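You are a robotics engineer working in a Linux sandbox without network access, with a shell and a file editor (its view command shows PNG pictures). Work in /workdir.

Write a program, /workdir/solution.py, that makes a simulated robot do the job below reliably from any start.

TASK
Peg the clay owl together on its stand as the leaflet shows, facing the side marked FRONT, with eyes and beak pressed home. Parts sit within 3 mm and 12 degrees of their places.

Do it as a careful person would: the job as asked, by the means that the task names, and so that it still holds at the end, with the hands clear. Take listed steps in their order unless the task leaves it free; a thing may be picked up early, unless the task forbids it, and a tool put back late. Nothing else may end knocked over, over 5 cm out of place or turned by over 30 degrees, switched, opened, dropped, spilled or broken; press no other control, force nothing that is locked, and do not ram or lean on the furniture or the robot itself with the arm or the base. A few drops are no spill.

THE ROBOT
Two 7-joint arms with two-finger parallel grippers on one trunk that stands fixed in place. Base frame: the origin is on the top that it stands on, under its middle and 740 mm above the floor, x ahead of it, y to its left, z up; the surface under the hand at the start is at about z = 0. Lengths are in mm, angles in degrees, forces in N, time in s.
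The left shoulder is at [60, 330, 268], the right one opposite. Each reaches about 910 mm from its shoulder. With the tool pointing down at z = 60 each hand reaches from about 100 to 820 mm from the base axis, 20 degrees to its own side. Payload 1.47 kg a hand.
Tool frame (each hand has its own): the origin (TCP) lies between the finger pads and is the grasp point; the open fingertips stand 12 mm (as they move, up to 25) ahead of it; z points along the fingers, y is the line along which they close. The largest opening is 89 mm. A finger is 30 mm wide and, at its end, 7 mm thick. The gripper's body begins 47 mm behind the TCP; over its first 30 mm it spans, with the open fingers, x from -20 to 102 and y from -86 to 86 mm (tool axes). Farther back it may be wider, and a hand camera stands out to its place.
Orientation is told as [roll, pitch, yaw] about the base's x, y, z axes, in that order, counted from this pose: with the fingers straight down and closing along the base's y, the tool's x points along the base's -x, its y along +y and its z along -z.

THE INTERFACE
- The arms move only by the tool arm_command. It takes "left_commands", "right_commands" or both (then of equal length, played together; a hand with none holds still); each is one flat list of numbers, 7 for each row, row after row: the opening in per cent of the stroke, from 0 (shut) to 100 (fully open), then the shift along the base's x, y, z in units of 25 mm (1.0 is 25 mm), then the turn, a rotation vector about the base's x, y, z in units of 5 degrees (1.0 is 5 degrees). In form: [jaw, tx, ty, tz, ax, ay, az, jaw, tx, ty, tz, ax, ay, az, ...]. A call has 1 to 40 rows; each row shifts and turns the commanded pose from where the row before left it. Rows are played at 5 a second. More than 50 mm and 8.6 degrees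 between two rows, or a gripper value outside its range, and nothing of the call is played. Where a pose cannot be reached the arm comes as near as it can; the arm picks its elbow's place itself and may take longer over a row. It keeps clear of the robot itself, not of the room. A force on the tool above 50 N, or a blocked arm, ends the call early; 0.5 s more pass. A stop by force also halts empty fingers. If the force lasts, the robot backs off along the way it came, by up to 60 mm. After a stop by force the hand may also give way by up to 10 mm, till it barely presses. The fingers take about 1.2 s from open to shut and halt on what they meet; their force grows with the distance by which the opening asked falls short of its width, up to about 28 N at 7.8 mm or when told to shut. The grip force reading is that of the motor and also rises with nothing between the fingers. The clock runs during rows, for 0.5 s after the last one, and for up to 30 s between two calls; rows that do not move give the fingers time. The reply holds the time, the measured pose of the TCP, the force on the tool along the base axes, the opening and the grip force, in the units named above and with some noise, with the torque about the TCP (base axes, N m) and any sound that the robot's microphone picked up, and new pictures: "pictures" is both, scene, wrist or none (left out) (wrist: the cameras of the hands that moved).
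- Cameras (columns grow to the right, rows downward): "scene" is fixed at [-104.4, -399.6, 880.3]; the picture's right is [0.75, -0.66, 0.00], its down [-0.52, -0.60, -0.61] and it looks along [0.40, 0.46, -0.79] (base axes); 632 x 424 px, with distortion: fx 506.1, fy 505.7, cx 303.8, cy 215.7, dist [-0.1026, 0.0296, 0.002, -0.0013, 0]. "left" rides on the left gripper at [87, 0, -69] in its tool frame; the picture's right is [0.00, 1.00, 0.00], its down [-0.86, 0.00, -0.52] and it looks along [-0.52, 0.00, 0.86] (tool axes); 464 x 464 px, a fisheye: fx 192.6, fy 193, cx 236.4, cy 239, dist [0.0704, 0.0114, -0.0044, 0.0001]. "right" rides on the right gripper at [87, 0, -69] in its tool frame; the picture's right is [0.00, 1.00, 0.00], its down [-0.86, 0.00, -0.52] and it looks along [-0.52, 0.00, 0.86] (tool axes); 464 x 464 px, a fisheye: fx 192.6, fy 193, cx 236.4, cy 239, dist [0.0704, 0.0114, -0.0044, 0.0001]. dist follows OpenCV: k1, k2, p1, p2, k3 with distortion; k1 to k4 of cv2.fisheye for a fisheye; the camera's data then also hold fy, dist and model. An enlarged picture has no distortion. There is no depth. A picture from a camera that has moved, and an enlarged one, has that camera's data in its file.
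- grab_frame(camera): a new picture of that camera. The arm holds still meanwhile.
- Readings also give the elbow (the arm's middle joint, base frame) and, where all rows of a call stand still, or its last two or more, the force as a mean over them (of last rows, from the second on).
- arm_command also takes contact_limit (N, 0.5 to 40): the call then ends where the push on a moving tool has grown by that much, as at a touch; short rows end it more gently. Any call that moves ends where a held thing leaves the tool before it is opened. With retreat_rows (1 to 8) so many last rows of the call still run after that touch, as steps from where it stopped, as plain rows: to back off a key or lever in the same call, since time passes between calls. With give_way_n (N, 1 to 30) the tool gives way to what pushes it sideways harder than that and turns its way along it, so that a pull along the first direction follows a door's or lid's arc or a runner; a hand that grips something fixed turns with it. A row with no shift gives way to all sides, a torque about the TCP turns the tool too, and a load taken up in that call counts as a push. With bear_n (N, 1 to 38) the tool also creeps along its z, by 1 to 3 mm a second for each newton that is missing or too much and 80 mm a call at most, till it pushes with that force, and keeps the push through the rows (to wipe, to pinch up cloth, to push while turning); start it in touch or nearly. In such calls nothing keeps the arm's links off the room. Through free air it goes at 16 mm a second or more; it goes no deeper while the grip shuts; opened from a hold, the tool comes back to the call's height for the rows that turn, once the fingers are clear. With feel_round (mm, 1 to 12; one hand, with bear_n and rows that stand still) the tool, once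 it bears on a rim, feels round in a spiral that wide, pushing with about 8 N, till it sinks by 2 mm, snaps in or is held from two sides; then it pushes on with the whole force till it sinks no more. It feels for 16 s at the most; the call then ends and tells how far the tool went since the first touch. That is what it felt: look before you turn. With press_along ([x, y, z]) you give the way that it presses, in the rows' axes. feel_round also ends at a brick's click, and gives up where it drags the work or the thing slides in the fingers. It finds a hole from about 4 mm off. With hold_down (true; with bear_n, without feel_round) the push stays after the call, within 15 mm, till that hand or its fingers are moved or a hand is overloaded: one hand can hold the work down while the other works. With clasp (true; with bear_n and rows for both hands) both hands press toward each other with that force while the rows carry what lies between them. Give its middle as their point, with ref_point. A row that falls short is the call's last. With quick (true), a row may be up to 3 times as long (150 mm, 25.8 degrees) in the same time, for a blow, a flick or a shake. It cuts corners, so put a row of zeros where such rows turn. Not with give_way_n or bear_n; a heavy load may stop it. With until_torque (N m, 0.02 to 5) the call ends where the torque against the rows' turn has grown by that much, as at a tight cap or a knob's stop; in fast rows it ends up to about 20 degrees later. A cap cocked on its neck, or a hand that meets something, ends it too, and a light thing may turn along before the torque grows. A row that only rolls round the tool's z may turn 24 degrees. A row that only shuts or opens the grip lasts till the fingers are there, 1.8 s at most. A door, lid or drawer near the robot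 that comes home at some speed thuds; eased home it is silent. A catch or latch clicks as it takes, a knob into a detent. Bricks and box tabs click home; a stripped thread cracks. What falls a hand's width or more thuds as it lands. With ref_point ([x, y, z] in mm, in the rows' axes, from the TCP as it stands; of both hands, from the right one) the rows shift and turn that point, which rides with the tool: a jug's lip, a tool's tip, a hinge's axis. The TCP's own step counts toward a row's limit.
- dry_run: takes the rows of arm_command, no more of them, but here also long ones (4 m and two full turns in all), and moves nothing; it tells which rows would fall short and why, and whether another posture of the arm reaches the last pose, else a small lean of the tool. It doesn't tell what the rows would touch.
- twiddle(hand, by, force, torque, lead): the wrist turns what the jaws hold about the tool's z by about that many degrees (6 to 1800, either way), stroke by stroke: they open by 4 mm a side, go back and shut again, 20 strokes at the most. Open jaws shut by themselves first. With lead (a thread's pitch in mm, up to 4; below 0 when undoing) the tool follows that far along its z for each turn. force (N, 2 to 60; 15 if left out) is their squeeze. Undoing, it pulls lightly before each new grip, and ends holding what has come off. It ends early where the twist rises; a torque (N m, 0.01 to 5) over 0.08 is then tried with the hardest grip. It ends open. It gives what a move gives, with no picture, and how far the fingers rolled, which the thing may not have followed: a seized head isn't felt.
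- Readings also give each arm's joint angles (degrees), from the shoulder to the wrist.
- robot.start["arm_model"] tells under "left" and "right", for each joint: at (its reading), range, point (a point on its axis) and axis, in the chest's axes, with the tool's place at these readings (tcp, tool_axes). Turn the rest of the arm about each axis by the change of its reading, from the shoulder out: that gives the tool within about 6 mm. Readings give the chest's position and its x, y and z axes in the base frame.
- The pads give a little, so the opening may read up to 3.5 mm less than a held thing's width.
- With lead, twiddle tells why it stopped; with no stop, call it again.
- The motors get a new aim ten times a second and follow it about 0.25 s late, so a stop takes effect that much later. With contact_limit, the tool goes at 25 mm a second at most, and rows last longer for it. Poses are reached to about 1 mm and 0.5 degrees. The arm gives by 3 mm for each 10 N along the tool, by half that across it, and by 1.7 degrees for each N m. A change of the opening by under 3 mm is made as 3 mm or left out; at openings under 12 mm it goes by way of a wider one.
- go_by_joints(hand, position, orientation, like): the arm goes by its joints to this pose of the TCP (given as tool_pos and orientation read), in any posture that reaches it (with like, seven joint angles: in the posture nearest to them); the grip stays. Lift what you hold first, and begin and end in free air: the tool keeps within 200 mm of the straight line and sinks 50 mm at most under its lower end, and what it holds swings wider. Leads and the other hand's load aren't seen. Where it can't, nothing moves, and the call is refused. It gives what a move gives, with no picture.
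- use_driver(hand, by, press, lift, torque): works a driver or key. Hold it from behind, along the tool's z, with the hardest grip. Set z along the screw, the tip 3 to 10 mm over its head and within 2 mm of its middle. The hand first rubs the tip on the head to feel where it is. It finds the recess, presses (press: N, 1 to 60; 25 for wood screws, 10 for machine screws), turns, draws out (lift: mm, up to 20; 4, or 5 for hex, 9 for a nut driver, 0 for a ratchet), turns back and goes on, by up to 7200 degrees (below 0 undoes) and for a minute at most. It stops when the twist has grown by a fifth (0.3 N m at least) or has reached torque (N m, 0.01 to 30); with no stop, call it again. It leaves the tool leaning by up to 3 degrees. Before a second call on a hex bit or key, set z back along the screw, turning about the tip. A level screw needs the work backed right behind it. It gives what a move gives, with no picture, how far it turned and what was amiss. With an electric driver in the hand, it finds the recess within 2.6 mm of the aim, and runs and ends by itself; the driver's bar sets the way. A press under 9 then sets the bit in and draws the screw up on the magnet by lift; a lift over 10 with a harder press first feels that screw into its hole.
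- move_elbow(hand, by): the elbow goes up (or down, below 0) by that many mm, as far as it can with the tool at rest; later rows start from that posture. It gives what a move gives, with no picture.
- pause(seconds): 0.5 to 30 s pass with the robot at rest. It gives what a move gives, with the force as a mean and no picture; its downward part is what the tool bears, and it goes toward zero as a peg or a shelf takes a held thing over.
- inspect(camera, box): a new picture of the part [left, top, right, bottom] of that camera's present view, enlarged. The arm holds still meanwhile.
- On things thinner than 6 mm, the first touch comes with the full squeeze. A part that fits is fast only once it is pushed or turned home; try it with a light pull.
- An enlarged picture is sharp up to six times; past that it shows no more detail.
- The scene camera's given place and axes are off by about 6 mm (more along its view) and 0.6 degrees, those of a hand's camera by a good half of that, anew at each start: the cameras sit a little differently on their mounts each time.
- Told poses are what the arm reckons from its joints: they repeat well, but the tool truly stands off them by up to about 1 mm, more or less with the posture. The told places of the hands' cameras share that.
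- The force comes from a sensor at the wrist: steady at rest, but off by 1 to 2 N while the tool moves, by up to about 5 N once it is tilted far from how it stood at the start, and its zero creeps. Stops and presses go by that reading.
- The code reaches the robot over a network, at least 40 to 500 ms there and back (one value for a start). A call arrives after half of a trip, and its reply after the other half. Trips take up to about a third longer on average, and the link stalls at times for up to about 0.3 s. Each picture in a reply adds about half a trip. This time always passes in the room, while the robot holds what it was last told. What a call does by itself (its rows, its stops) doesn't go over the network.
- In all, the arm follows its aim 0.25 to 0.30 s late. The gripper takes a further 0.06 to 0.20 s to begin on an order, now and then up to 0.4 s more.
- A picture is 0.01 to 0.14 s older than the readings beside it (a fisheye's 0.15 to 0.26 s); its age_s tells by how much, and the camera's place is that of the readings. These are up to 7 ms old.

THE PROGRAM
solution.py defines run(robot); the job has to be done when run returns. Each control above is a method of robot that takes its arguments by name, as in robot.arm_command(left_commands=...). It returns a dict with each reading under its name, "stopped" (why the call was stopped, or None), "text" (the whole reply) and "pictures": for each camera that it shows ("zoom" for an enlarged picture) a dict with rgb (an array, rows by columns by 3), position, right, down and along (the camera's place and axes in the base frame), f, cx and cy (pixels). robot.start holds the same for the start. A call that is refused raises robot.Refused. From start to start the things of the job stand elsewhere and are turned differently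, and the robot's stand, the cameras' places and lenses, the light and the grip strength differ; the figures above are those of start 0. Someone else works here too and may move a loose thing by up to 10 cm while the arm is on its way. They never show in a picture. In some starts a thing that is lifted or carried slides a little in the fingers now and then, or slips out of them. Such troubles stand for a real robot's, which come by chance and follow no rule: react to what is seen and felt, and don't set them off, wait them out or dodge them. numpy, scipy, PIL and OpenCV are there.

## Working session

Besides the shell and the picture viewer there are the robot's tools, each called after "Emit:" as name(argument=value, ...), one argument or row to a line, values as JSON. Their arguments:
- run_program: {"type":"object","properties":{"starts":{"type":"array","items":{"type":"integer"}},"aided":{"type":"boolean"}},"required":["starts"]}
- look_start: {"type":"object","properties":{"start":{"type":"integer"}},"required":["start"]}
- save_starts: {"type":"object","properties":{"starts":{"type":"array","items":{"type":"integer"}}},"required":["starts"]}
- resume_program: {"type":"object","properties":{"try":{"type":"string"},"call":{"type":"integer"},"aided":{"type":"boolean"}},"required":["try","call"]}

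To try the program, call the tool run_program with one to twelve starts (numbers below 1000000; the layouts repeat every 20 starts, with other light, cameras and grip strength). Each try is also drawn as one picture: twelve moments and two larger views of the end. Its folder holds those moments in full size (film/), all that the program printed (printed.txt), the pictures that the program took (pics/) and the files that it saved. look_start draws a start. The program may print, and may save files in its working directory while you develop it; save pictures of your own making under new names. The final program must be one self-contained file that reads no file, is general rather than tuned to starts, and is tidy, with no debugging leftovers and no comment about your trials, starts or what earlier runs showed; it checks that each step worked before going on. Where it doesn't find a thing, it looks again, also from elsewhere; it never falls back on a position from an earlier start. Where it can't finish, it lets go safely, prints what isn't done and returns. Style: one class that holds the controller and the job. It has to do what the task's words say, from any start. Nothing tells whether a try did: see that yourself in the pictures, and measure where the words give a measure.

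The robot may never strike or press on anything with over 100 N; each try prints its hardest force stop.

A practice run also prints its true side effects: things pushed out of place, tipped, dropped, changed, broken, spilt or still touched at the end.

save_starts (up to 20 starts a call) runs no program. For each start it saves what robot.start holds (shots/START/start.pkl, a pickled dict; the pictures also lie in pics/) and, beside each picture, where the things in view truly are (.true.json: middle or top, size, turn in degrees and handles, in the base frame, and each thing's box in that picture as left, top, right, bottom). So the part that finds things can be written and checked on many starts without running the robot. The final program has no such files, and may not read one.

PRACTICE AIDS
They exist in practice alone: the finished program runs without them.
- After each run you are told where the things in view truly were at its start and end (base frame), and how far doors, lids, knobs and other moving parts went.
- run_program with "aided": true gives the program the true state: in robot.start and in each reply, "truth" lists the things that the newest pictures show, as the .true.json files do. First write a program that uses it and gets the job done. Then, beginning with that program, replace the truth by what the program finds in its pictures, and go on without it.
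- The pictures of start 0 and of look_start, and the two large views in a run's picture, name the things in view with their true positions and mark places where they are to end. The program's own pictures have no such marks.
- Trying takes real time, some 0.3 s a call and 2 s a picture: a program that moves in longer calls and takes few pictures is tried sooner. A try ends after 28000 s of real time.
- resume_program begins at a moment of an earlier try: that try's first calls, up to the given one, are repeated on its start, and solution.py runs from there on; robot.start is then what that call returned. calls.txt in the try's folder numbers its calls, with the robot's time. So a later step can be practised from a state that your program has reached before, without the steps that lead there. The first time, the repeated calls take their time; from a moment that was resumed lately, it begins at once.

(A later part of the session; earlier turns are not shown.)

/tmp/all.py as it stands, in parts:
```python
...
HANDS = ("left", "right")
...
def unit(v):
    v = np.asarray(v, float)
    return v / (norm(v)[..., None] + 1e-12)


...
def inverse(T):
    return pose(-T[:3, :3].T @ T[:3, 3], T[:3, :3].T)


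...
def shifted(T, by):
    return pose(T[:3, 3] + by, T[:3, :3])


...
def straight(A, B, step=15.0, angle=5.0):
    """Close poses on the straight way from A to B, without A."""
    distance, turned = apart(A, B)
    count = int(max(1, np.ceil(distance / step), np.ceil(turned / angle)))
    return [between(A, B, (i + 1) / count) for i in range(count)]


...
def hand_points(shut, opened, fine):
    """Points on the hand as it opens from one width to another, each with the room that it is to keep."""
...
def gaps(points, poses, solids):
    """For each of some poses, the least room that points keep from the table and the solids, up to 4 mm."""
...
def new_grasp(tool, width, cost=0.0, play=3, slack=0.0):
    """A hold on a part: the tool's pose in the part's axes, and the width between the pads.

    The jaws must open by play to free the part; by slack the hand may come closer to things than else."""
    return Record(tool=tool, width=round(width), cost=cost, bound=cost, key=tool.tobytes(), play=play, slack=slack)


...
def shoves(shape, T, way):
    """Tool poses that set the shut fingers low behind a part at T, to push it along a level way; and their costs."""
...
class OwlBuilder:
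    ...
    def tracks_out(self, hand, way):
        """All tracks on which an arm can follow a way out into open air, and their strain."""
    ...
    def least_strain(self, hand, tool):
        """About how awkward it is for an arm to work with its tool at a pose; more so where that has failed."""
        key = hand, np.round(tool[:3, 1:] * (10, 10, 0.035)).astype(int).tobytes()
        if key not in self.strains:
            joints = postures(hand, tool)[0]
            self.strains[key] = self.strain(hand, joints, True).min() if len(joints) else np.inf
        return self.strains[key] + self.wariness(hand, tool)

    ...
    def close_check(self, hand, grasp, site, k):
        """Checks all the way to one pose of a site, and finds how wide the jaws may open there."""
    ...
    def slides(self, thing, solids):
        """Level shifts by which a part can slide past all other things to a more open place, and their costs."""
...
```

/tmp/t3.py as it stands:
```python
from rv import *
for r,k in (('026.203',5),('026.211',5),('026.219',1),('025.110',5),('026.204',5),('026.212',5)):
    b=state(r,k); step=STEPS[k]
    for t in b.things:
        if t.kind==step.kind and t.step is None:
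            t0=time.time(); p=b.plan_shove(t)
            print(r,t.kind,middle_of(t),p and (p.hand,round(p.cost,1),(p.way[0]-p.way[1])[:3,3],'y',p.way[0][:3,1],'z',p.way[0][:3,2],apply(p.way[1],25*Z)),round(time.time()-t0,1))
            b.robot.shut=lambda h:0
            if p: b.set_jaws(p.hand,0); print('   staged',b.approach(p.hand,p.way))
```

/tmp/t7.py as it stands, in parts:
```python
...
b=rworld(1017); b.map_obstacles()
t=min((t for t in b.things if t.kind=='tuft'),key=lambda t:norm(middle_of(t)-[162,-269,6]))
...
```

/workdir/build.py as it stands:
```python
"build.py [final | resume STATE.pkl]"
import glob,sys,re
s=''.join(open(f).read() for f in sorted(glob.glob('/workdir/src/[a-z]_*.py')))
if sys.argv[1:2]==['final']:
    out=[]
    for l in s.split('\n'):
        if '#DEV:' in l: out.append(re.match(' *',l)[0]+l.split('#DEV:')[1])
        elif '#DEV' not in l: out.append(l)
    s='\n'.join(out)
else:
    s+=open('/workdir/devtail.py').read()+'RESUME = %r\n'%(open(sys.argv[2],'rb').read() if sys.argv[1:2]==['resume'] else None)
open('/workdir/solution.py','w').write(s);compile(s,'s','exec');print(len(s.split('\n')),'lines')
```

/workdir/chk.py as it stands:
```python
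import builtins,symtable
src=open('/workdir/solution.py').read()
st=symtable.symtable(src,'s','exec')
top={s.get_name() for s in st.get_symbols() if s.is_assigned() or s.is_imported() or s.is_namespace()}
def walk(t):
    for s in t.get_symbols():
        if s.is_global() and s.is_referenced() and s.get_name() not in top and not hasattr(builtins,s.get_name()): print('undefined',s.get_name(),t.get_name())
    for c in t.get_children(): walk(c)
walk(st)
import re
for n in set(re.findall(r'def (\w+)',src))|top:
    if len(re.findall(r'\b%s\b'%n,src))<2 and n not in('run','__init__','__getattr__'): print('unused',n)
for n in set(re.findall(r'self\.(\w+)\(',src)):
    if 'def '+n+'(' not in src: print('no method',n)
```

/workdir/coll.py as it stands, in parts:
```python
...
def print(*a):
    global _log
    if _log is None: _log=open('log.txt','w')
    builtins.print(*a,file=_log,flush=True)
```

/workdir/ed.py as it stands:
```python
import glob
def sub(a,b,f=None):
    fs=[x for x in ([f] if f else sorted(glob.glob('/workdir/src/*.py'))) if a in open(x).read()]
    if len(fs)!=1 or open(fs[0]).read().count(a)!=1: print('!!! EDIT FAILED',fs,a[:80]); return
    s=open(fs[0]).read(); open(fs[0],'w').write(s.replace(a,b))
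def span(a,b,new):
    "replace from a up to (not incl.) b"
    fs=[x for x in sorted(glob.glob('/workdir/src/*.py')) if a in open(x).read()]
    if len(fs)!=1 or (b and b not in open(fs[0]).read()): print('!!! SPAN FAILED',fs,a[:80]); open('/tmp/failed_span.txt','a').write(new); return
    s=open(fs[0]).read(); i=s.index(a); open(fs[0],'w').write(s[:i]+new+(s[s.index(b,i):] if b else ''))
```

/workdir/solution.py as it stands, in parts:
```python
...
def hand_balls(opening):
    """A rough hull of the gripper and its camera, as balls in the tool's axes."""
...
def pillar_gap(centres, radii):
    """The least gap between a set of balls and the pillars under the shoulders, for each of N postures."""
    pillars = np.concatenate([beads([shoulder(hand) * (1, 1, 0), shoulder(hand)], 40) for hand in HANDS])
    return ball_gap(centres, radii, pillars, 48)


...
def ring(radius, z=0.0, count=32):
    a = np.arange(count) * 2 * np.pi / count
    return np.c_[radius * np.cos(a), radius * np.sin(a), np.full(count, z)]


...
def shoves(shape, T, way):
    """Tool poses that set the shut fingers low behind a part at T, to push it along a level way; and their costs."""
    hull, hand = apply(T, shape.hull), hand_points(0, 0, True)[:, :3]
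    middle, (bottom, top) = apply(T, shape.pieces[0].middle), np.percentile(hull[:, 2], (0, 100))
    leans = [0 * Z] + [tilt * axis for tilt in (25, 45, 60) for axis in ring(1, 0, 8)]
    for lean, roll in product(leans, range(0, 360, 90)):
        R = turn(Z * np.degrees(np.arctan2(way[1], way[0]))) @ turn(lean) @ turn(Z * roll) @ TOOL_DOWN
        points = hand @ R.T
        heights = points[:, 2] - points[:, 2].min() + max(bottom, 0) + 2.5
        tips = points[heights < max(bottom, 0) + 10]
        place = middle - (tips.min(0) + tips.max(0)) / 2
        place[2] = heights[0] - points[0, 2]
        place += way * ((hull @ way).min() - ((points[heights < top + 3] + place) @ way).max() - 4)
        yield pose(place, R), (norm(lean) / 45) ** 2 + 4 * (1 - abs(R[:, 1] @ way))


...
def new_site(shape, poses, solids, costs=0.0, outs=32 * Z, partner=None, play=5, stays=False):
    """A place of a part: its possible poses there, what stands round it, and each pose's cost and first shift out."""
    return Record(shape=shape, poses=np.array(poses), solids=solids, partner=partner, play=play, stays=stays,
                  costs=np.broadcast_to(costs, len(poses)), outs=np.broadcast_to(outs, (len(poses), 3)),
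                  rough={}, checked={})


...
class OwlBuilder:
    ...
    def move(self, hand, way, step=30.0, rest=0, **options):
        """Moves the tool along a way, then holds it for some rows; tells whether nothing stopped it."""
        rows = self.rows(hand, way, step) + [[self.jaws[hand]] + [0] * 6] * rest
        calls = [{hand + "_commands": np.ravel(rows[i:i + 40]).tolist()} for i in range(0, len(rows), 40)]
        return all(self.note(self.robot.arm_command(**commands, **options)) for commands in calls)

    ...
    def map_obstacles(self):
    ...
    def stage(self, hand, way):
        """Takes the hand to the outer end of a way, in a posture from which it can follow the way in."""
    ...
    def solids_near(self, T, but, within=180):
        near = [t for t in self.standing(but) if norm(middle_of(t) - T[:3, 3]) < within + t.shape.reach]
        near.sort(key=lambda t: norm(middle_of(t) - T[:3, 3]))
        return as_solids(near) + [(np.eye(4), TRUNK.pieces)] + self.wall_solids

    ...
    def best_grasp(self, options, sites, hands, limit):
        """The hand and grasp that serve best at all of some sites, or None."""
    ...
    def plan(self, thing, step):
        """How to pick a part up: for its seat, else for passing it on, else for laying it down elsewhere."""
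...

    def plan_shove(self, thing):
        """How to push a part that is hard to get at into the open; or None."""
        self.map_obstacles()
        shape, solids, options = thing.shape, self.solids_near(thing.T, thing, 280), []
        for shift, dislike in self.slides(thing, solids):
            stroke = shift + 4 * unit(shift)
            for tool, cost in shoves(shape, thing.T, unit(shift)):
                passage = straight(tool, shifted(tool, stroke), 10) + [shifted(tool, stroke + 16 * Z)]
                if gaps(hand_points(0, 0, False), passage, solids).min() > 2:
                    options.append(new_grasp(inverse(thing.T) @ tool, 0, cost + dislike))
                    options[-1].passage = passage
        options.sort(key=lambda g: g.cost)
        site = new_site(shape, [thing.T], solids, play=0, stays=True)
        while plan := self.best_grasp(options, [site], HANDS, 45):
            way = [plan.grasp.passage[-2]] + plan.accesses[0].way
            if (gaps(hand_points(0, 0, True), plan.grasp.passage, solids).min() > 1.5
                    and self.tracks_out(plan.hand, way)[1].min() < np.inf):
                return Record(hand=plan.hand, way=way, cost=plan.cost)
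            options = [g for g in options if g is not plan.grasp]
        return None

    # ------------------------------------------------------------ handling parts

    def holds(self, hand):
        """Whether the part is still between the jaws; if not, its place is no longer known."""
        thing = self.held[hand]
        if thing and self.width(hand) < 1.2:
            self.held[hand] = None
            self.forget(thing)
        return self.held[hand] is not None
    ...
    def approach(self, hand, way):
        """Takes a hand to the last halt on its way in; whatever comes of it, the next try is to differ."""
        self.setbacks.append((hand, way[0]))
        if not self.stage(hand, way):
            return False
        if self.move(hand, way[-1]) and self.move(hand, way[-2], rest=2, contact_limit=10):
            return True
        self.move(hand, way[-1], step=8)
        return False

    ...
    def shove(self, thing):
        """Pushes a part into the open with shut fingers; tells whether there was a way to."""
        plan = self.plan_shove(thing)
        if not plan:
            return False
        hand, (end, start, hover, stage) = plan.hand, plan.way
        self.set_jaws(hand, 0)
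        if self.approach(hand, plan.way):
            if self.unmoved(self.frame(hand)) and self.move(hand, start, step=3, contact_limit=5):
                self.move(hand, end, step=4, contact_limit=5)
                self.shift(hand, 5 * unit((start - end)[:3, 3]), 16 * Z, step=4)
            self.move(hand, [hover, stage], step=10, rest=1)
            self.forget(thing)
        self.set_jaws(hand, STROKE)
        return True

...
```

```bash
cd /workdir; cat >> /tmp/t7.py <<'EOF'
wo=b.way_out
def w(*a):
    r=wo(*a); print('    way',r and (r[2]-r[1])[:3,3],end=' '); return r
b.way_out=w
for shift,c in list(b.slides(t,S)):
    if c>11: continue
    for tool,cost in shoves(t.shape,t.T,unit(shift)):
        passage=straight(tool,shifted(tool,shift),10)
        if gaps(hand_points(0,0,False),passage,S).min()>2:
            for h in HANDS:
                if b.least_strain(h,tool)<99:
                    print('\nX',shift,h,tool[:3,2],end=' ')
                    a=b.close_check(h,new_grasp(inverse(t.T)@tool,0),site,0)
                    print(a and (a.cost,gaps(hand_points(0,0,True),passage,S).min(),b.tracks_out(h,[passage[-1]]+a.way)[1].min()))
EOF
python3 /tmp/t7.py | grep ^X | cut -c1-200
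```

```text
X [-25.88  96.59   0.  ] left [-0.41 -0.11 -0.91]     way [11.5   3.08 53.7 ] (6.187183980314915, 1.0636562584575742, inf)
X [-25.88  96.59   0.  ] right [-0.41 -0.11 -0.91]     way [11.5   3.08 53.7 ] (10.948299146872811, 1.0636562584575742, inf)
X [-25.88  96.59   0.  ] left [-0.21 -0.37 -0.91]     way [ 5.95 10.31 53.7 ] (7.357038783035438, 1.4856839717038937, 3.695499503028985)
X [-25.88  96.59   0.  ] right [-0.21 -0.37 -0.91]     way [ 5.95 10.31 53.7 ] (11.108757456292883, 1.4856839717038937, inf)
X [-50.   86.6   0. ] left [-0.37 -0.21 -0.91] None
X [-50.   86.6   0. ] right [-0.37 -0.21 -0.91] None
X [-50.   86.6   0. ] left [-0.61 -0.35 -0.71] None
X [-50.   86.6   0. ] right [-0.61 -0.35 -0.71] None
X [-70.71  70.71   0.  ] left [-0.5  -0.5  -0.71] None
X [-70.71  70.71   0.  ] right [-0.5  -0.5  -0.71] None
X [ 25.88 -96.59   0.  ] left [-0.37  0.21 -0.91]     way [ 0.  0. 55.] (2.4271371511036968, 1.4182847836911108, inf)
X [ 25.88 -96.59   0.  ] right [-0.37  0.21 -0.91]     way [ 0.  0. 55.] (7.202366861255745, 1.4182847836911108, inf)
X [ 25.88 -96.59   0.  ] left [-0.41 -0.11 -0.91]     way [ 0.  0. 55.] (2.9178778724542287, 0.2119694706723213, inf)
X [ 25.88 -96.59   0.  ] right [-0.41 -0.11 -0.91]     way [ 0.  0. 55.] (6.202469226871273, 0.2119694706723213, inf)
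X [ 25.88 -96.59   0.  ] left [-0.41 -0.11 -0.91]     way [ 0.  0. 55.] (2.7731800059510414, 1.0662596456030817, inf)
X [ 25.88 -96.59   0.  ] right [-0.41 -0.11 -0.91]     way [ 0.  0. 55.] (5.029015074398574, 1.0662596456030817, inf)
X [ 25.88 -96.59   0.  ] left [-0.41 -0.11 -0.91]     way [ 0.  0. 55.] (1.9493040310526881, 1.0636562584575777, inf)
X [ 25.88 -96.59   0.  ] right [-0.41 -0.11 -0.91]     way [ 0.  0. 55.] (6.422741116784995, 1.0636562584575777, inf)
X [ 25.88 -96.59   0.  ] left [-0.21 -0.37 -0.91]     way [ 0.  0. 55.] (1.8328229153312876, 2.4999999999999964, inf)
X [ 25.88 -96.59   0.  ] right [-0.21 -0.37 -0.91]     way [ 0.  0. 55.] (6.99059047965984, 2.4999999999999964, inf)
X [ 25.88 -96.59   0.  ] left [-0.21 -0.37 -0.91]     way [ 0.  0. 55.] (1.8370592424303744, 2.5000000000000036, inf)
X [ 25.88 -96.59   0.  ] right [-0.21 -0.37 -0.91]     way [ 0.  0. 55.] (8.39469456324128, 2.5000000000000036, inf)
X [ 25.88 -96.59   0.  ] left [-0.21 -0.37 -0.91]     way [ 0.  0. 55.] (2.1708029151724704, 1.1359693839452745, inf)
X [ 25.88 -96.59   0.  ] right [-0.21 -0.37 -0.91]     way [ 0.  0. 55.] (16.60718790203811, 1.1359693839452745, inf)
X [ 25.88 -96.59   0.  ] left [-0.68 -0.18 -0.71]     way [ 0.  0. 55.] (3.4851209230226496, -1.3742224167138244, inf)
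X [ 25.88 -96.59   0.  ] right [-0.68 -0.18 -0.71]     way [ 0.  0. 55.] (5.809817755296462, -1.3742224167138244, inf)
X [ 50.  -86.6   0. ] left [-0.37 -0.21 -0.91]     way [ 0.  0. 55.] (2.5822123107598958, -2.707813149973989, 2.8446314092396614)
X [ 50.  -86.6   0. ] right [-0.37 -0.21 -0.91]     way [ 0.  0. 55.] (5.240097173249664, -2.707813149973989, 5.711765699364566)
X [ 50.  -86.6   0. ] left [-0.61 -0.35 -0.71]     way [18.23 10.52 50.81] (3.72412337021761, -4.382882825895762, inf)
X [ 50.  -86.6   0. ] right [-0.61 -0.35 -0.71]     way [18.23 10.52 50.81] (4.502074013528056, -4.382882825895762, inf)
```

```bash
cd /workdir; cat > /tmp/e7.py <<'EOF'
from ed import *
span('    def plan_shove(','    # ------------------------------------------------------------ handling parts','''    def plan_shove(self, thing):
        """How to push a part that is hard to get at toward the open, as far as the hand has room; or None."""
        self.map_obstacles()
        solids, balls, options = self.solids_near(thing.T, thing, 280), hand_balls(24), []
        for shift, dislike in self.slides(thing, solids):
            for tool, cost in shoves(thing.shape, thing.T, unit(shift)):
                if gaps(hand_points(0, 0, False), tool, solids)[0] < 1:
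                    continue
                passage = np.array(straight(tool, shifted(tool, shift + 8 * unit(shift)), 6))
                free = pillar_gap(balls[:, :3] @ tool[:3, :3].T + passage[:, None, :3, 3], balls[:, 3]) > 48
                free = np.logical_and.accumulate(free & (gaps(hand_points(0, 0, True), passage, solids) > 1))
                if free[2]:
                    options.append(new_grasp(inverse(thing.T) @ tool, 0, cost + dislike + 15 * (1 - free.mean())))
                    options[-1].end = passage[free][-1]
        options.sort(key=lambda g: g.cost)
        site = new_site(thing.shape, [thing.T], solids, play=0, stays=True)
        while plan := self.best_grasp(options, [site], HANDS, 55):
            way = [plan.grasp.end] + plan.accesses[0].way
            if self.tracks_out(plan.hand, way)[1].min() < np.inf:
                return Record(hand=plan.hand, way=way, cost=plan.cost)
            options = [g for g in options if g is not plan.grasp]
        return None

''')
sub("for tilt in (25, 45, 60) for axis in ring(1, 0, 8)]","for tilt in (20, 35, 50, 65) for axis in ring(1, 0, 8)]")
sub('''                self.shift(hand, 5 * unit((start - end)[:3, 3]), 16 * Z, step=4)
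            self.move(hand, [hover, stage], step=10, rest=1)
''','''                self.shift(hand, 5 * unit((start - end)[:3, 3]), 24 * Z, step=4, contact_limit=10)
            self.move(hand, [hover, stage], step=10, rest=1)
''')
sub('''        self.setbacks.append((hand, way[0]))
        if not self.stage(hand, way):''','''        self.setbacks.append((hand, way[-3]))
        if not self.stage(hand, way):''')
EOF
python3 /tmp/e7.py; python3 build.py final; python3 chk.py;  awk 'length>120' solution.py; sed -i '/^wo=b.way_out/,$d' /tmp/t7.py; (python3 /tmp/t7.py | tail -1 & python3 /tmp/t3.py; wait)
```

```text
2589 lines
20.728425823730014
026.203 wing [219.38  24.7    6.62] ('left', 7.8, array([-0.06, 98.  ,  0.07]), 'y', array([-0.,  1.,  0.]), 'z', array([ 0.,  0., -1.]), array([217.23, -20.26,   1.73])) 5.1
   staged True
026.211 wing [ 91.74 214.4    6.17] ('right', 11.3, array([46.37, 12.41,  0.01]), 'y', array([-0.86, -0.32,  0.41]), 'z', array([-0.5 ,  0.29, -0.82]), array([ 37.7 , 208.15,  10.06])) 20.2
   staged True
026.219 foot [  53.94 -200.2     8.66] ('left', 6.2, array([84.98, 22.86, -0.02]), 'y', array([0.97, 0.26, 0.  ]), 'z', array([ 0.09, -0.33, -0.94]), array([  29.04, -212.6 ,    6.38])) 18.6
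   staged True
025.110 wing [398.3   90.71   8.11] ('left', 15.2, array([-41.6 ,  23.95,  -0.  ]), 'y', array([ 0.87, -0.5 ,  0.  ]), 'z', array([ 0.,  0., -1.]), array([439.52,  73.04,   1.85])) 4.1
   staged True
026.204 wing [501.56 123.54   8.06] ('right', 16.0, array([-22.7 , -85.02,  -0.04]), 'y', array([0.26, 0.97, 0.  ]), 'z', array([ 0.,  0., -1.]), array([508.62, 154.91,   1.78])) 2.4
   staged True
026.212 wing [469.6  103.26   8.02] ('left', 18.1, array([ 0.05, 88.  ,  0.05]), 'y', array([-0., -1.,  0.]), 'z', array([ 0.34, -0.  , -0.94]), array([476.33,  72.86,   6.24])) 1.9
   staged True
```

```bash
cd /workdir; python3 build.py; python3 chk.py; grep -n "PLAN\|STRAIGHTEN" sm.py
```

```text
2698 lines
12:        elif k=='PLAN': out.append('%s-%s%.0f'%(w[4][0].upper(),w[5],float(w[6])))
27:        elif k in('LOST','NOSTAGE','DRY','QERR','SHORT','UNSEEN','PRESS','STRAIGHTEN','lay','hidden','NOOFFER','SHOVE','BUMP'): out.append(k+'@'+c)
```

Emit:
run_program(
  starts=[303,311,319,310,316,317],
)

```text
start 303: the program ran to its end; ended at 736 s after 328 calls; force stops 0; side effects: none; picture: runs/027_start303/film.png
truly, at the start (base frame, mm): owl body middle [463.0, 293.0, 33.0], turned -52.0 degrees; owl head middle [167.0, 144.0, 20.0], turned -115.0 degrees; ear tuft middle [167.0, -116.0, 6.0], turned 11.0 degrees; owl foot middle [367.0, -126.0, 8.0], turned -113.0 degrees; owl wing middle [220.0, 25.0, 7.0], turned 119.0 degrees; ear tuft middle [194.0, -60.0, 6.0], turned -24.0 degrees; owl foot middle [457.0, -309.0, 8.0], turned 87.0 degrees; owl wing middle [252.0, 235.0, 6.0], turned 174.0 degrees; owl tail middle [327.0, -409.0, 6.0], turned -99.0 degrees; owl eye middle [268.0, -275.0, 21.0], turned -90.0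 degrees; owl eye middle [143.0, -424.0, 11.0], turned 48.0 degrees; owl beak middle [315.0, -275.0, 26.0], turned -90.0 degrees; low peg block middle [290.0, -250.0, 11.0], turned -90.0 degrees; owl leaflet middle [536.0, -35.0, 133.0], turned -86.0 degrees; tall peg block middle [373.0, 200.0, 27.0], turned -90.0 degrees
truly, at the end (base frame, mm): owl body middle [589.0, 192.0, 27.0], turned 94.0 degrees; owl head middle [167.0, 144.0, 20.0], turned -115.0 degrees; ear tuft middle [167.0, -116.0, 6.0], turned 11.0 degrees; owl foot middle [273.0, 17.0, 37.0], turned -110.0 degrees; owl wing middle [220.0, 25.0, 7.0], turned 119.0 degrees; ear tuft middle [194.0, -60.0, 6.0], turned -24.0 degrees; owl foot middle [273.0, -17.0, 37.0], turned -70.0 degrees; owl wing middle [252.0, 235.0, 6.0], turned 174.0 degrees; owl tail middle [344.0, 0.0, 46.0], turned 90.0 degrees; owl eye middle [268.0, -275.0, 21.0], turned -90.0 degrees; owl eye middle [143.0, -424.0, 11.0], turned 48.0 degrees; owl beak middle [315.0, -275.0, 26.0], turned -90.0 degrees; tall peg block middle [373.0, 200.0, 27.0], turned -90.0 degrees
Not done: body, wing, wing, head, eye, eye, beak, tuft, tuft

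start 311: the program ran to its end; ended at 1600 s after 645 calls; force stops 0; side effects: none; picture: runs/027_start311/film.png
truly, at the start (base frame, mm): owl body middle [322.0, 344.0, 33.0], turned -175.0 degrees; owl head middle [198.0, 283.0, 20.0], turned -91.0 degrees; ear tuft middle [279.0, -381.0, 6.0], turned -71.0 degrees; owl foot middle [495.0, -300.0, 8.0], turned 67.0 degrees; owl wing middle [419.0, 45.0, 14.0], turned 120.0 degrees; ear tuft middle [139.0, -36.0, 6.0], turned 33.0 degrees; owl foot middle [382.0, -260.0, 8.0], turned 56.0 degrees; owl wing middle [92.0, 214.0, 6.0], turned 11.0 degrees; owl tail middle [156.0, 53.0, 6.0], turned -30.0 degrees; owl eye middle [213.0, -231.0, 21.0], turned -97.0 degrees; owl eye middle [207.0, -280.0, 21.0], turned -97.0 degrees; owl beak middle [260.0, -236.0, 26.0], turned -97.0 degrees; low peg block middle [238.0, -209.0, 11.0], turned -97.0 degrees; owl leaflet middle [574.0, 73.0, 133.0], turned -93.0 degrees; tall peg block middle [373.0, 200.0, 27.0], turned -90.0 degrees
truly, at the end (base frame, mm): owl body middle [310.0, 0.0, 69.0], turned -90.0 degrees; owl head middle [313.0, 0.0, 122.0], turned -88.0 degrees; ear tuft middle [310.0, -13.0, 146.0], turned 92.0 degrees; owl foot middle [273.0, -17.0, 37.0], turned -70.0 degrees; owl wing middle [310.0, 23.0, 73.0], turned 90.0 degrees; ear tuft middle [310.0, 14.0, 146.0], turned 93.0 degrees; owl foot middle [272.0, 17.0, 37.0], turned -110.0 degrees; owl wing middle [309.0, -24.0, 73.0], turned -92.0 degrees; owl tail middle [344.0, 0.0, 46.0], turned 90.0 degrees; owl eye middle [291.0, 11.0, 126.0], turned 92.0 degrees; owl eye middle [292.0, -12.0, 126.0], turned -88.0 degrees; owl beak middle [288.0, -1.0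, 111.0], turned -88.0 degrees; tall peg block middle [373.0, 200.0, 27.0], turned -90.0 degrees; owl leaflet middle [574.0, 73.0, 133.0], turned -93.0 degrees
The owl is pegged together.

start 319: the program ran to its end; ended at 1527 s after 653 calls; force stops 0; side effects: none; picture: runs/027_start319/film.png
truly, at the start (base frame, mm): owl body middle [157.0, -47.0, 33.0], turned 72.0 degrees; owl head middle [168.0, 120.0, 20.0], turned -109.0 degrees; ear tuft middle [427.0, -255.0, 6.0], turned -146.0 degrees; owl foot middle [362.0, -176.0, 8.0], turned 37.0 degrees; owl wing middle [124.0, 56.0, 6.0], turned -41.0 degrees; ear tuft middle [319.0, -438.0, 6.0], turned -10.0 degrees; owl foot middle [54.0, -201.0, 8.0], turned 92.0 degrees; owl wing middle [223.0, 76.0, 6.0], turned -24.0 degrees; owl tail middle [62.0, -102.0, 6.0], turned -139.0 degrees; owl eye middle [226.0, -286.0, 21.0], turned -93.0 degrees; owl eye middle [227.0, -449.0, 11.0], turned 87.0 degrees; owl beak middle [273.0, -289.0, 26.0], turned -93.0 degrees; owl leaflet middle [550.0, 4.0, 133.0], turned -87.0 degrees; tall peg block middle [373.0, 150.0, 27.0], turned -90.0 degrees; low peg block middle [250.0, -262.0, 11.0], turned -93.0 degrees
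truly, at the end (base frame, mm): owl body middle [310.0, -50.0, 69.0], turned -90.0 degrees; owl head middle [312.0, -50.0, 122.0], turned -91.0 degrees; ear tuft middle [310.0, -36.0, 146.0], turned -91.0 degrees; owl foot middle [273.0, -33.0, 37.0], turned -113.0 degrees; owl wing middle [310.0, -73.0, 73.0], turned -89.0 degrees; ear tuft middle [309.0, -64.0, 146.0], turned 89.0 degrees; owl foot middle [272.0, -67.0, 37.0], turned -70.0 degrees; owl wing middle [310.0, -26.0, 73.0], turned 90.0 degrees; owl tail middle [344.0, -50.0, 46.0], turned 89.0 degrees; owl eye middle [291.0, -61.0, 126.0], turned -91.0 degrees; owl eye middle [292.0, -38.0, 126.0], turned -91.0 degrees; owl beak middle [287.0, -50.0, 111.0], turned 89.0 degrees; tall peg block middle [373.0, 150.0, 27.0], turned -90.0 degrees; low peg block middle [250.0, -262.0, 11.0], turned -93.0 degrees
The owl is pegged together.

start 310: the program ran to its end; ended at 1800 s after 718 calls; force stops 0; side effects: none; picture: runs/027_start310/film.png
truly, at the start (base frame, mm): owl body middle [106.0, -15.0, 33.0], turned 35.0 degrees; owl head middle [269.0, 302.0, 20.0], turned -103.0 degrees; ear tuft middle [293.0, 88.0, 8.0], turned -88.0 degrees; owl foot middle [408.0, -68.0, 12.0], turned 104.0 degrees; owl wing middle [399.0, 91.0, 8.0], turned 71.0 degrees; ear tuft middle [63.0, -148.0, 6.0], turned 175.0 degrees; owl foot middle [428.0, 0.0, 8.0], turned 152.0 degrees; owl wing middle [181.0, 216.0, 6.0], turned 155.0 degrees; owl tail middle [190.0, -130.0, 6.0], turned 46.0 degrees; owl eye middle [306.0, -245.0, 21.0], turned -78.0 degrees; owl eye middle [241.0, -403.0, 11.0], turned 177.0 degrees; owl beak middle [352.0, -236.0, 26.0], turned -78.0 degrees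; low peg block middle [323.0, -216.0, 11.0], turned -78.0 degrees; owl leaflet middle [569.0, -34.0, 133.0], turned -94.0 degrees; tall peg block middle [373.0, 200.0, 27.0], turned -90.0 degrees
truly, at the end (base frame, mm): owl body middle [310.0, 0.0, 69.0], turned -90.0 degrees; owl head middle [313.0, 0.0, 122.0], turned -91.0 degrees; ear tuft middle [292.0, 86.0, 6.0], turned -93.0 degrees; owl foot middle [273.0, 17.0, 37.0], turned -109.0 degrees; owl wing middle [310.0, -24.0, 73.0], turned -91.0 degrees; ear tuft middle [310.0, 14.0, 146.0], turned 89.0 degrees; owl foot middle [273.0, -17.0, 37.0], turned -71.0 degrees; owl wing middle [311.0, 23.0, 73.0], turned 90.0 degrees; owl tail middle [344.0, 0.0, 46.0], turned 90.0 degrees; owl eye middle [292.0, -11.0, 126.0], turned -91.0 degrees; owl eye middle [292.0, 12.0, 126.0], turned 89.0 degrees; tall peg block middle [373.0, 200.0, 27.0], turned -90.0 degrees; low peg block middle [323.0, -216.0, 11.0], turned -78.0 degrees
Not done: tuft

start 316: the program ran to its end; ended at 1648 s after 733 calls; force stops 0; side effects: none; picture: runs/027_start316/film.png
truly, at the start (base frame, mm): owl body middle [173.0, 83.0, 33.0], turned -6.0 degrees; owl head middle [259.0, 184.0, 20.0], turned -96.0 degrees; ear tuft middle [502.0, -327.0, 6.0], turned 137.0 degrees; owl foot middle [439.0, -365.0, 24.0], turned 27.0 degrees; owl wing middle [178.0, -36.0, 6.0], turned 44.0 degrees; ear tuft middle [175.0, -84.0, 6.0], turned 70.0 degrees; owl foot middle [495.0, -63.0, 8.0], turned 66.0 degrees; owl wing middle [327.0, 270.0, 6.0], turned 157.0 degrees; owl tail middle [124.0, -201.0, 6.0], turned -44.0 degrees; owl eye middle [394.0, -332.0, 21.0], turned -63.0 degrees; owl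 eye middle [439.0, -440.0, 11.0], turned 94.0 degrees; owl beak middle [435.0, -310.0, 26.0], turned -63.0 degrees; owl leaflet middle [627.0, -119.0, 133.0], turned -90.0 degrees; low peg block middle [402.0, -299.0, 11.0], turned -63.0 degrees; tall peg block middle [423.0, 150.0, 27.0], turned -90.0 degrees
truly, at the end (base frame, mm): owl body middle [360.0, -50.0, 69.0], turned -91.0 degrees; owl head middle [363.0, -50.0, 122.0], turned -89.0 degrees; ear tuft middle [361.0, -63.0, 146.0], turned 91.0 degrees; owl foot middle [323.0, -33.0, 37.0], turned -110.0 degrees; owl wing middle [360.0, -26.0, 73.0], turned 89.0 degrees; ear tuft middle [360.0, -36.0, 146.0], turned 92.0 degrees; owl foot middle [322.0, -67.0, 37.0], turned -70.0 degrees; owl wing middle [360.0, -73.0, 73.0], turned -91.0 degrees; owl tail middle [394.0, -50.0, 46.0], turned 90.0 degrees; owl eye middle [342.0, -38.0, 126.0], turned 91.0 degrees; owl eye middle [342.0, -62.0, 126.0], turned -89.0 degrees; owl beak middle [338.0, -50.0, 111.0], turned 91.0 degrees; tall peg block middle [423.0, 150.0, 27.0], turned -90.0 degrees
The owl is pegged together.

start 317: the program ran to its end; ended at 1647 s after 708 calls; force stops 0; side effects: none; picture: runs/027_start317/film.png
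truly, at the start (base frame, mm): owl body middle [190.0, 217.0, 33.0], turned 18.0 degrees; owl head middle [231.0, 341.0, 20.0], turned -95.0 degrees; ear tuft middle [156.0, 134.0, 6.0], turned 59.0 degrees; owl foot middle [316.0, -106.0, 12.0], turned -138.0 degrees; owl wing middle [74.0, 127.0, 6.0], turned -44.0 degrees; ear tuft middle [109.0, -175.0, 6.0], turned 71.0 degrees; owl foot middle [383.0, -138.0, 8.0], turned -86.0 degrees; owl wing middle [102.0, 189.0, 6.0], turned -177.0 degrees; owl tail middle [305.0, -205.0, 6.0], turned -125.0 degrees; owl eye middle [200.0, -209.0, 21.0], turned -85.0 degrees; owl eye middle [205.0, -259.0, 21.0], turned -85.0 degrees; owl beak middle [247.0, -205.0, 26.0], turned -85.0 degrees; owl leaflet middle [483.0, 133.0, 133.0], turned -91.0 degrees; tall peg block middle [323.0, 250.0, 27.0], turned -90.0 degrees; low peg block middle [220.0, -182.0, 11.0], turned -85.0 degrees
truly, at the end (base frame, mm): owl body middle [260.0, 50.0, 69.0], turned 89.0 degrees; owl head middle [263.0, 50.0, 122.0], turned -89.0 degrees; ear tuft middle [260.0, 64.0, 146.0], turned -89.0 degrees; owl foot middle [223.0, 33.0, 37.0], turned -70.0 degrees; owl wing middle [259.0, 26.0, 73.0], turned -91.0 degrees; ear tuft middle [261.0, 37.0, 146.0], turned -89.0 degrees; owl foot middle [222.0, 67.0, 37.0], turned -110.0 degrees; owl wing middle [260.0, 73.0, 73.0], turned 90.0 degrees; owl tail middle [294.0, 50.0, 46.0], turned -90.0 degrees; owl eye middle [242.0, 38.0, 126.0], turned -89.0 degrees; owl eye middle [242.0, 62.0, 126.0], turned -89.0 degrees; owl beak middle [238.0, 50.0, 111.0], turned -89.0 degrees; low peg block middle [220.0, -183.0, 11.0], turned -85.0 degrees
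The owl is pegged together.
```

```bash
cd /workdir && python3 sm.py 027 && grep -H dots runs/02[5-7]*/log.txt | cut -c1-200
```

```text
== 027_start303 
 c129 1 foot: R-lay19 d- lay@c142 forget-foot L-direct12 d6 o o p4 S-0.1 
 c253 3 body: L-direct1 STOP@c266[nd): the held thing left the tool; the commanded pose i] LOST@c266 forget-body forget-body forget-body 
 c282 3 body: forget-body 
 c295 3 body: forget-body 
 c309 3 body: forget-body
== 027_start310 
 c83 0 foot: L-pass14 PASS fit0.62@c111 d3 o o p1 S0.1 
 c132 1 foot: L-lay19 d- lay@c146 forget-foot R-direct12 d4 o o p10 (-0,0,-0) p1 S-0.0 
 c329 5 wing: L-makeshift32 d- lay@c342 forget-wing L-direct5 d2 o o p0 S0.5 
 c397 6 head: R-direct1 nr nr d0 o nr o p-0 S-0.1 
 c552 10 tuft: L-pass16 nr nr nr nr nr L-pass23 PASS d0 o o p-0 S-0.1 
 c611 11 tuft: SHOVE@c611 forget-tuft forget-tuft 
 c645 11 tuft: forget-tuft 
 c667 11 tuft: forget-tuft 
 c687 11 tuft: forget-tuft
== 027_start311 
 c152 2 tail: R-pass11 PASS d0 QERR@c189 o nr o p-0 S-0.1 
 c243 4 wing: L-direct10 fit0.00@c251 forget-wing L-pass11 PASS d1 o nr o p0 S0.2 
 c319 5 wing: SHOVE@c319 nr forget-wing R-direct9 d4 o o p0 S0.3 
 c584 11 tuft: L-pass21 fit0.53@c592 PASS d1 o o p-0 S0.2 S-0.5 S-0.4 S-0.2 S-0.6 S-0.3 S-0.0 S-0.8 S0.3 S0.4 S0.2 S0.0 S0.2
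== 027_start316 
 c83 0 foot: R-direct5 forget-foot R-direct7 d3 o o p1 S0.1 
 c206 1 foot: R-lay19 d- lay@c219 forget-foot L-direct12 d5 o o p1 S0.1 
 c641 11 tuft: R-lay31 d- lay@c653 forget-tuft L-pass17 PASS d2 o o p0 S0.1 S-0.3 S-0.2 S-0.3 S-0.6 S0.2 S0.2 S-0.2 S0.4 S0.1 S0.1 S0.2 S0.2
== 027_start317 nr nr nr nr nr nr 
 c93 0 foot: L-direct10 d3 o!gap o p1 S0.1 
 c125 1 foot: L-pass14 PASS fit0.64@c153 d2 o o p0 S-0.3 
 c300 5 wing: R-direct7 d5 o!gap PASS d5 o o p-0 S-0.3 
 c408 7 eye: L-direct8 QERR@c410 d1 o o p1 h20 S0.3 
 c487 9 beak: L-direct15 d3 o!gap d- lay@c513 forget-beak R-pass29 fit0.58@c548 PASS d5 o o p2 h20 S0.4 
== 027_start319 
 c136 1 foot: SHOVE@c136 nr SHORT@c139 SHORT@c140 SHORT@c141 SHORT@c142 SHORT@c143 SHORT@c144 SHORT@c145 SHORT@c146 SHORT@c147 SHORT@c148 SHORT@c149 SHORT@c150 SHORT@c151 SHORT@c152 SHORT@c153 SHORT@c154 SHORT@c155 forget-foot L-direct14 d6 o o p1 S-0.3 
 c212 2 tail: L-pass11 PASS d0 o nr o p10 (-2,-1,0) p0 S-0.0 
runs/025_start100/log.txt: 217 c70 dots [0.35] []
runs/025_start101/log.txt: 191 c67 dots [] [0.27]
runs/025_start102/log.txt: 224 c83 dots [] [0.33]
runs/025_start103/log.txt: 168 c73 dots [] [0.39]
runs/025_start104/log.txt: 256 c86 dots [] [0.27]
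runs/025_start105/log.txt: 193 c65 dots [] [0.3]
runs/025_start107/log.txt: 225 c80 dots [0.29] []
runs/025_start108/log.txt: 196 c63 dots [0.43] []
runs/025_start109/log.txt: 210 c72 dots [] []
runs/025_start109/log.txt: 214 c74 dots [-0.02] []
runs/025_start109/log.txt: 227 c78 dots [-0.02] [0.3]
runs/025_start110/log.txt: 208 c75 dots [] []
runs/025_start110/log.txt: 212 c77 dots [0.37] []
runs/025_start116/log.txt: 194 c71 dots [0.28] []
runs/025_start117/log.txt: 218 c67 dots [] []
runs/025_start117/log.txt: 226 c70 dots [] [-0.]
runs/025_start117/log.txt: 229 c72 dots [0.27] [-0.]
runs/026_start201/log.txt: 164 c70 dots [] [0.35]
runs/026_start203/log.txt: 155 c75 dots [] [0.42]
runs/026_start204/log.txt: 190 c91 dots [0.32] []
runs/026_start211/log.txt: 171 c71 dots [0.29] []
runs/026_start212/log.txt: 187 c75 dots [-0.] [0.52]
runs/026_start213/log.txt: 205 c80 dots [] [0.33]
runs/026_start216/log.txt: 171 c69 dots [] [-0.03]
runs/026_start216/log.txt: 175 c71 dots [0.46] [-0.03]
runs/026_start219/log.txt: 167 c74 dots [0.28] []
runs/027_start303/log.txt: 146 c72 dots [] [-0.05]
runs/027_start303/log.txt: 151 c75 dots [0.4] [-0.05]
runs/027_start303/log.txt: 596 c279 dots [] []
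runs/027_start303/log.txt: 603 c282 dots [0.34] []
runs/027_start303/log.txt: 633 c295 dots [0.31] []
runs/027_start303/log.txt: 658 c307 dots [] []
runs/027_start303/log.txt: 663 c309 dots [] [0.33]
runs/027_start303/log.txt: 691 c321 dots [-0.08] []
runs/027_start303/log.txt: 693 c323 dots [-0.08] []
runs/027_start303/log.txt: 697 c325 dots [-0.08  0.21] []
runs/027_start310/log.txt: 147 c75 dots [0.3] []
runs/027_start311/log.txt: 158 c75 dots [] [0.]
runs/027_start311/log.txt: 164 c77 dots [0.39] [0.]
runs/027_start316/log.txt: 135 c67 dots [0.32] []
runs/027_start317/log.txt: 122 c65 dots [] []
runs/027_start317/log.txt: 130 c68 dots [0.04] []
runs/027_start319/log.txt: 145 c66 dots [-0.07] []
runs/027_start319/log.txt: 149 c68 dots [-0.07] []
runs/027_start319/log.txt: 156 c71 dots [-0.07] [0.25]
```

```bash
cd /workdir; cat lg.sh; wc -l src/*
```

```text
#!/bin/bash
# lg.sh RUN from_call to_call
awk -v a=$2 -v b=$3 '{c=substr($2,2)+0; if (c>=a&&c<=b) print}' $(ls -d /workdir/runs/${1/./_start}/log.txt /workdir/runs/$1_*/log.txt 2>/dev/null | head -1) | sed -E 's/([0-9]\.[0-9]{2})[0-9]+/\1/g; s/ +/ /g; s/the force on the tool changed by as much as was asked.*/LIMIT/' | cut -c1-${4:-170}
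   145 src/a_geometry.py
   200 src/b_arm.py
   144 src/c_solids.py
    90 src/d_shapes.py
   225 src/e_vision.py
   280 src/f_finding.py
   227 src/g_grasps.py
   589 src/h_builder.py
   728 src/i_handling.py
  2628 total
```

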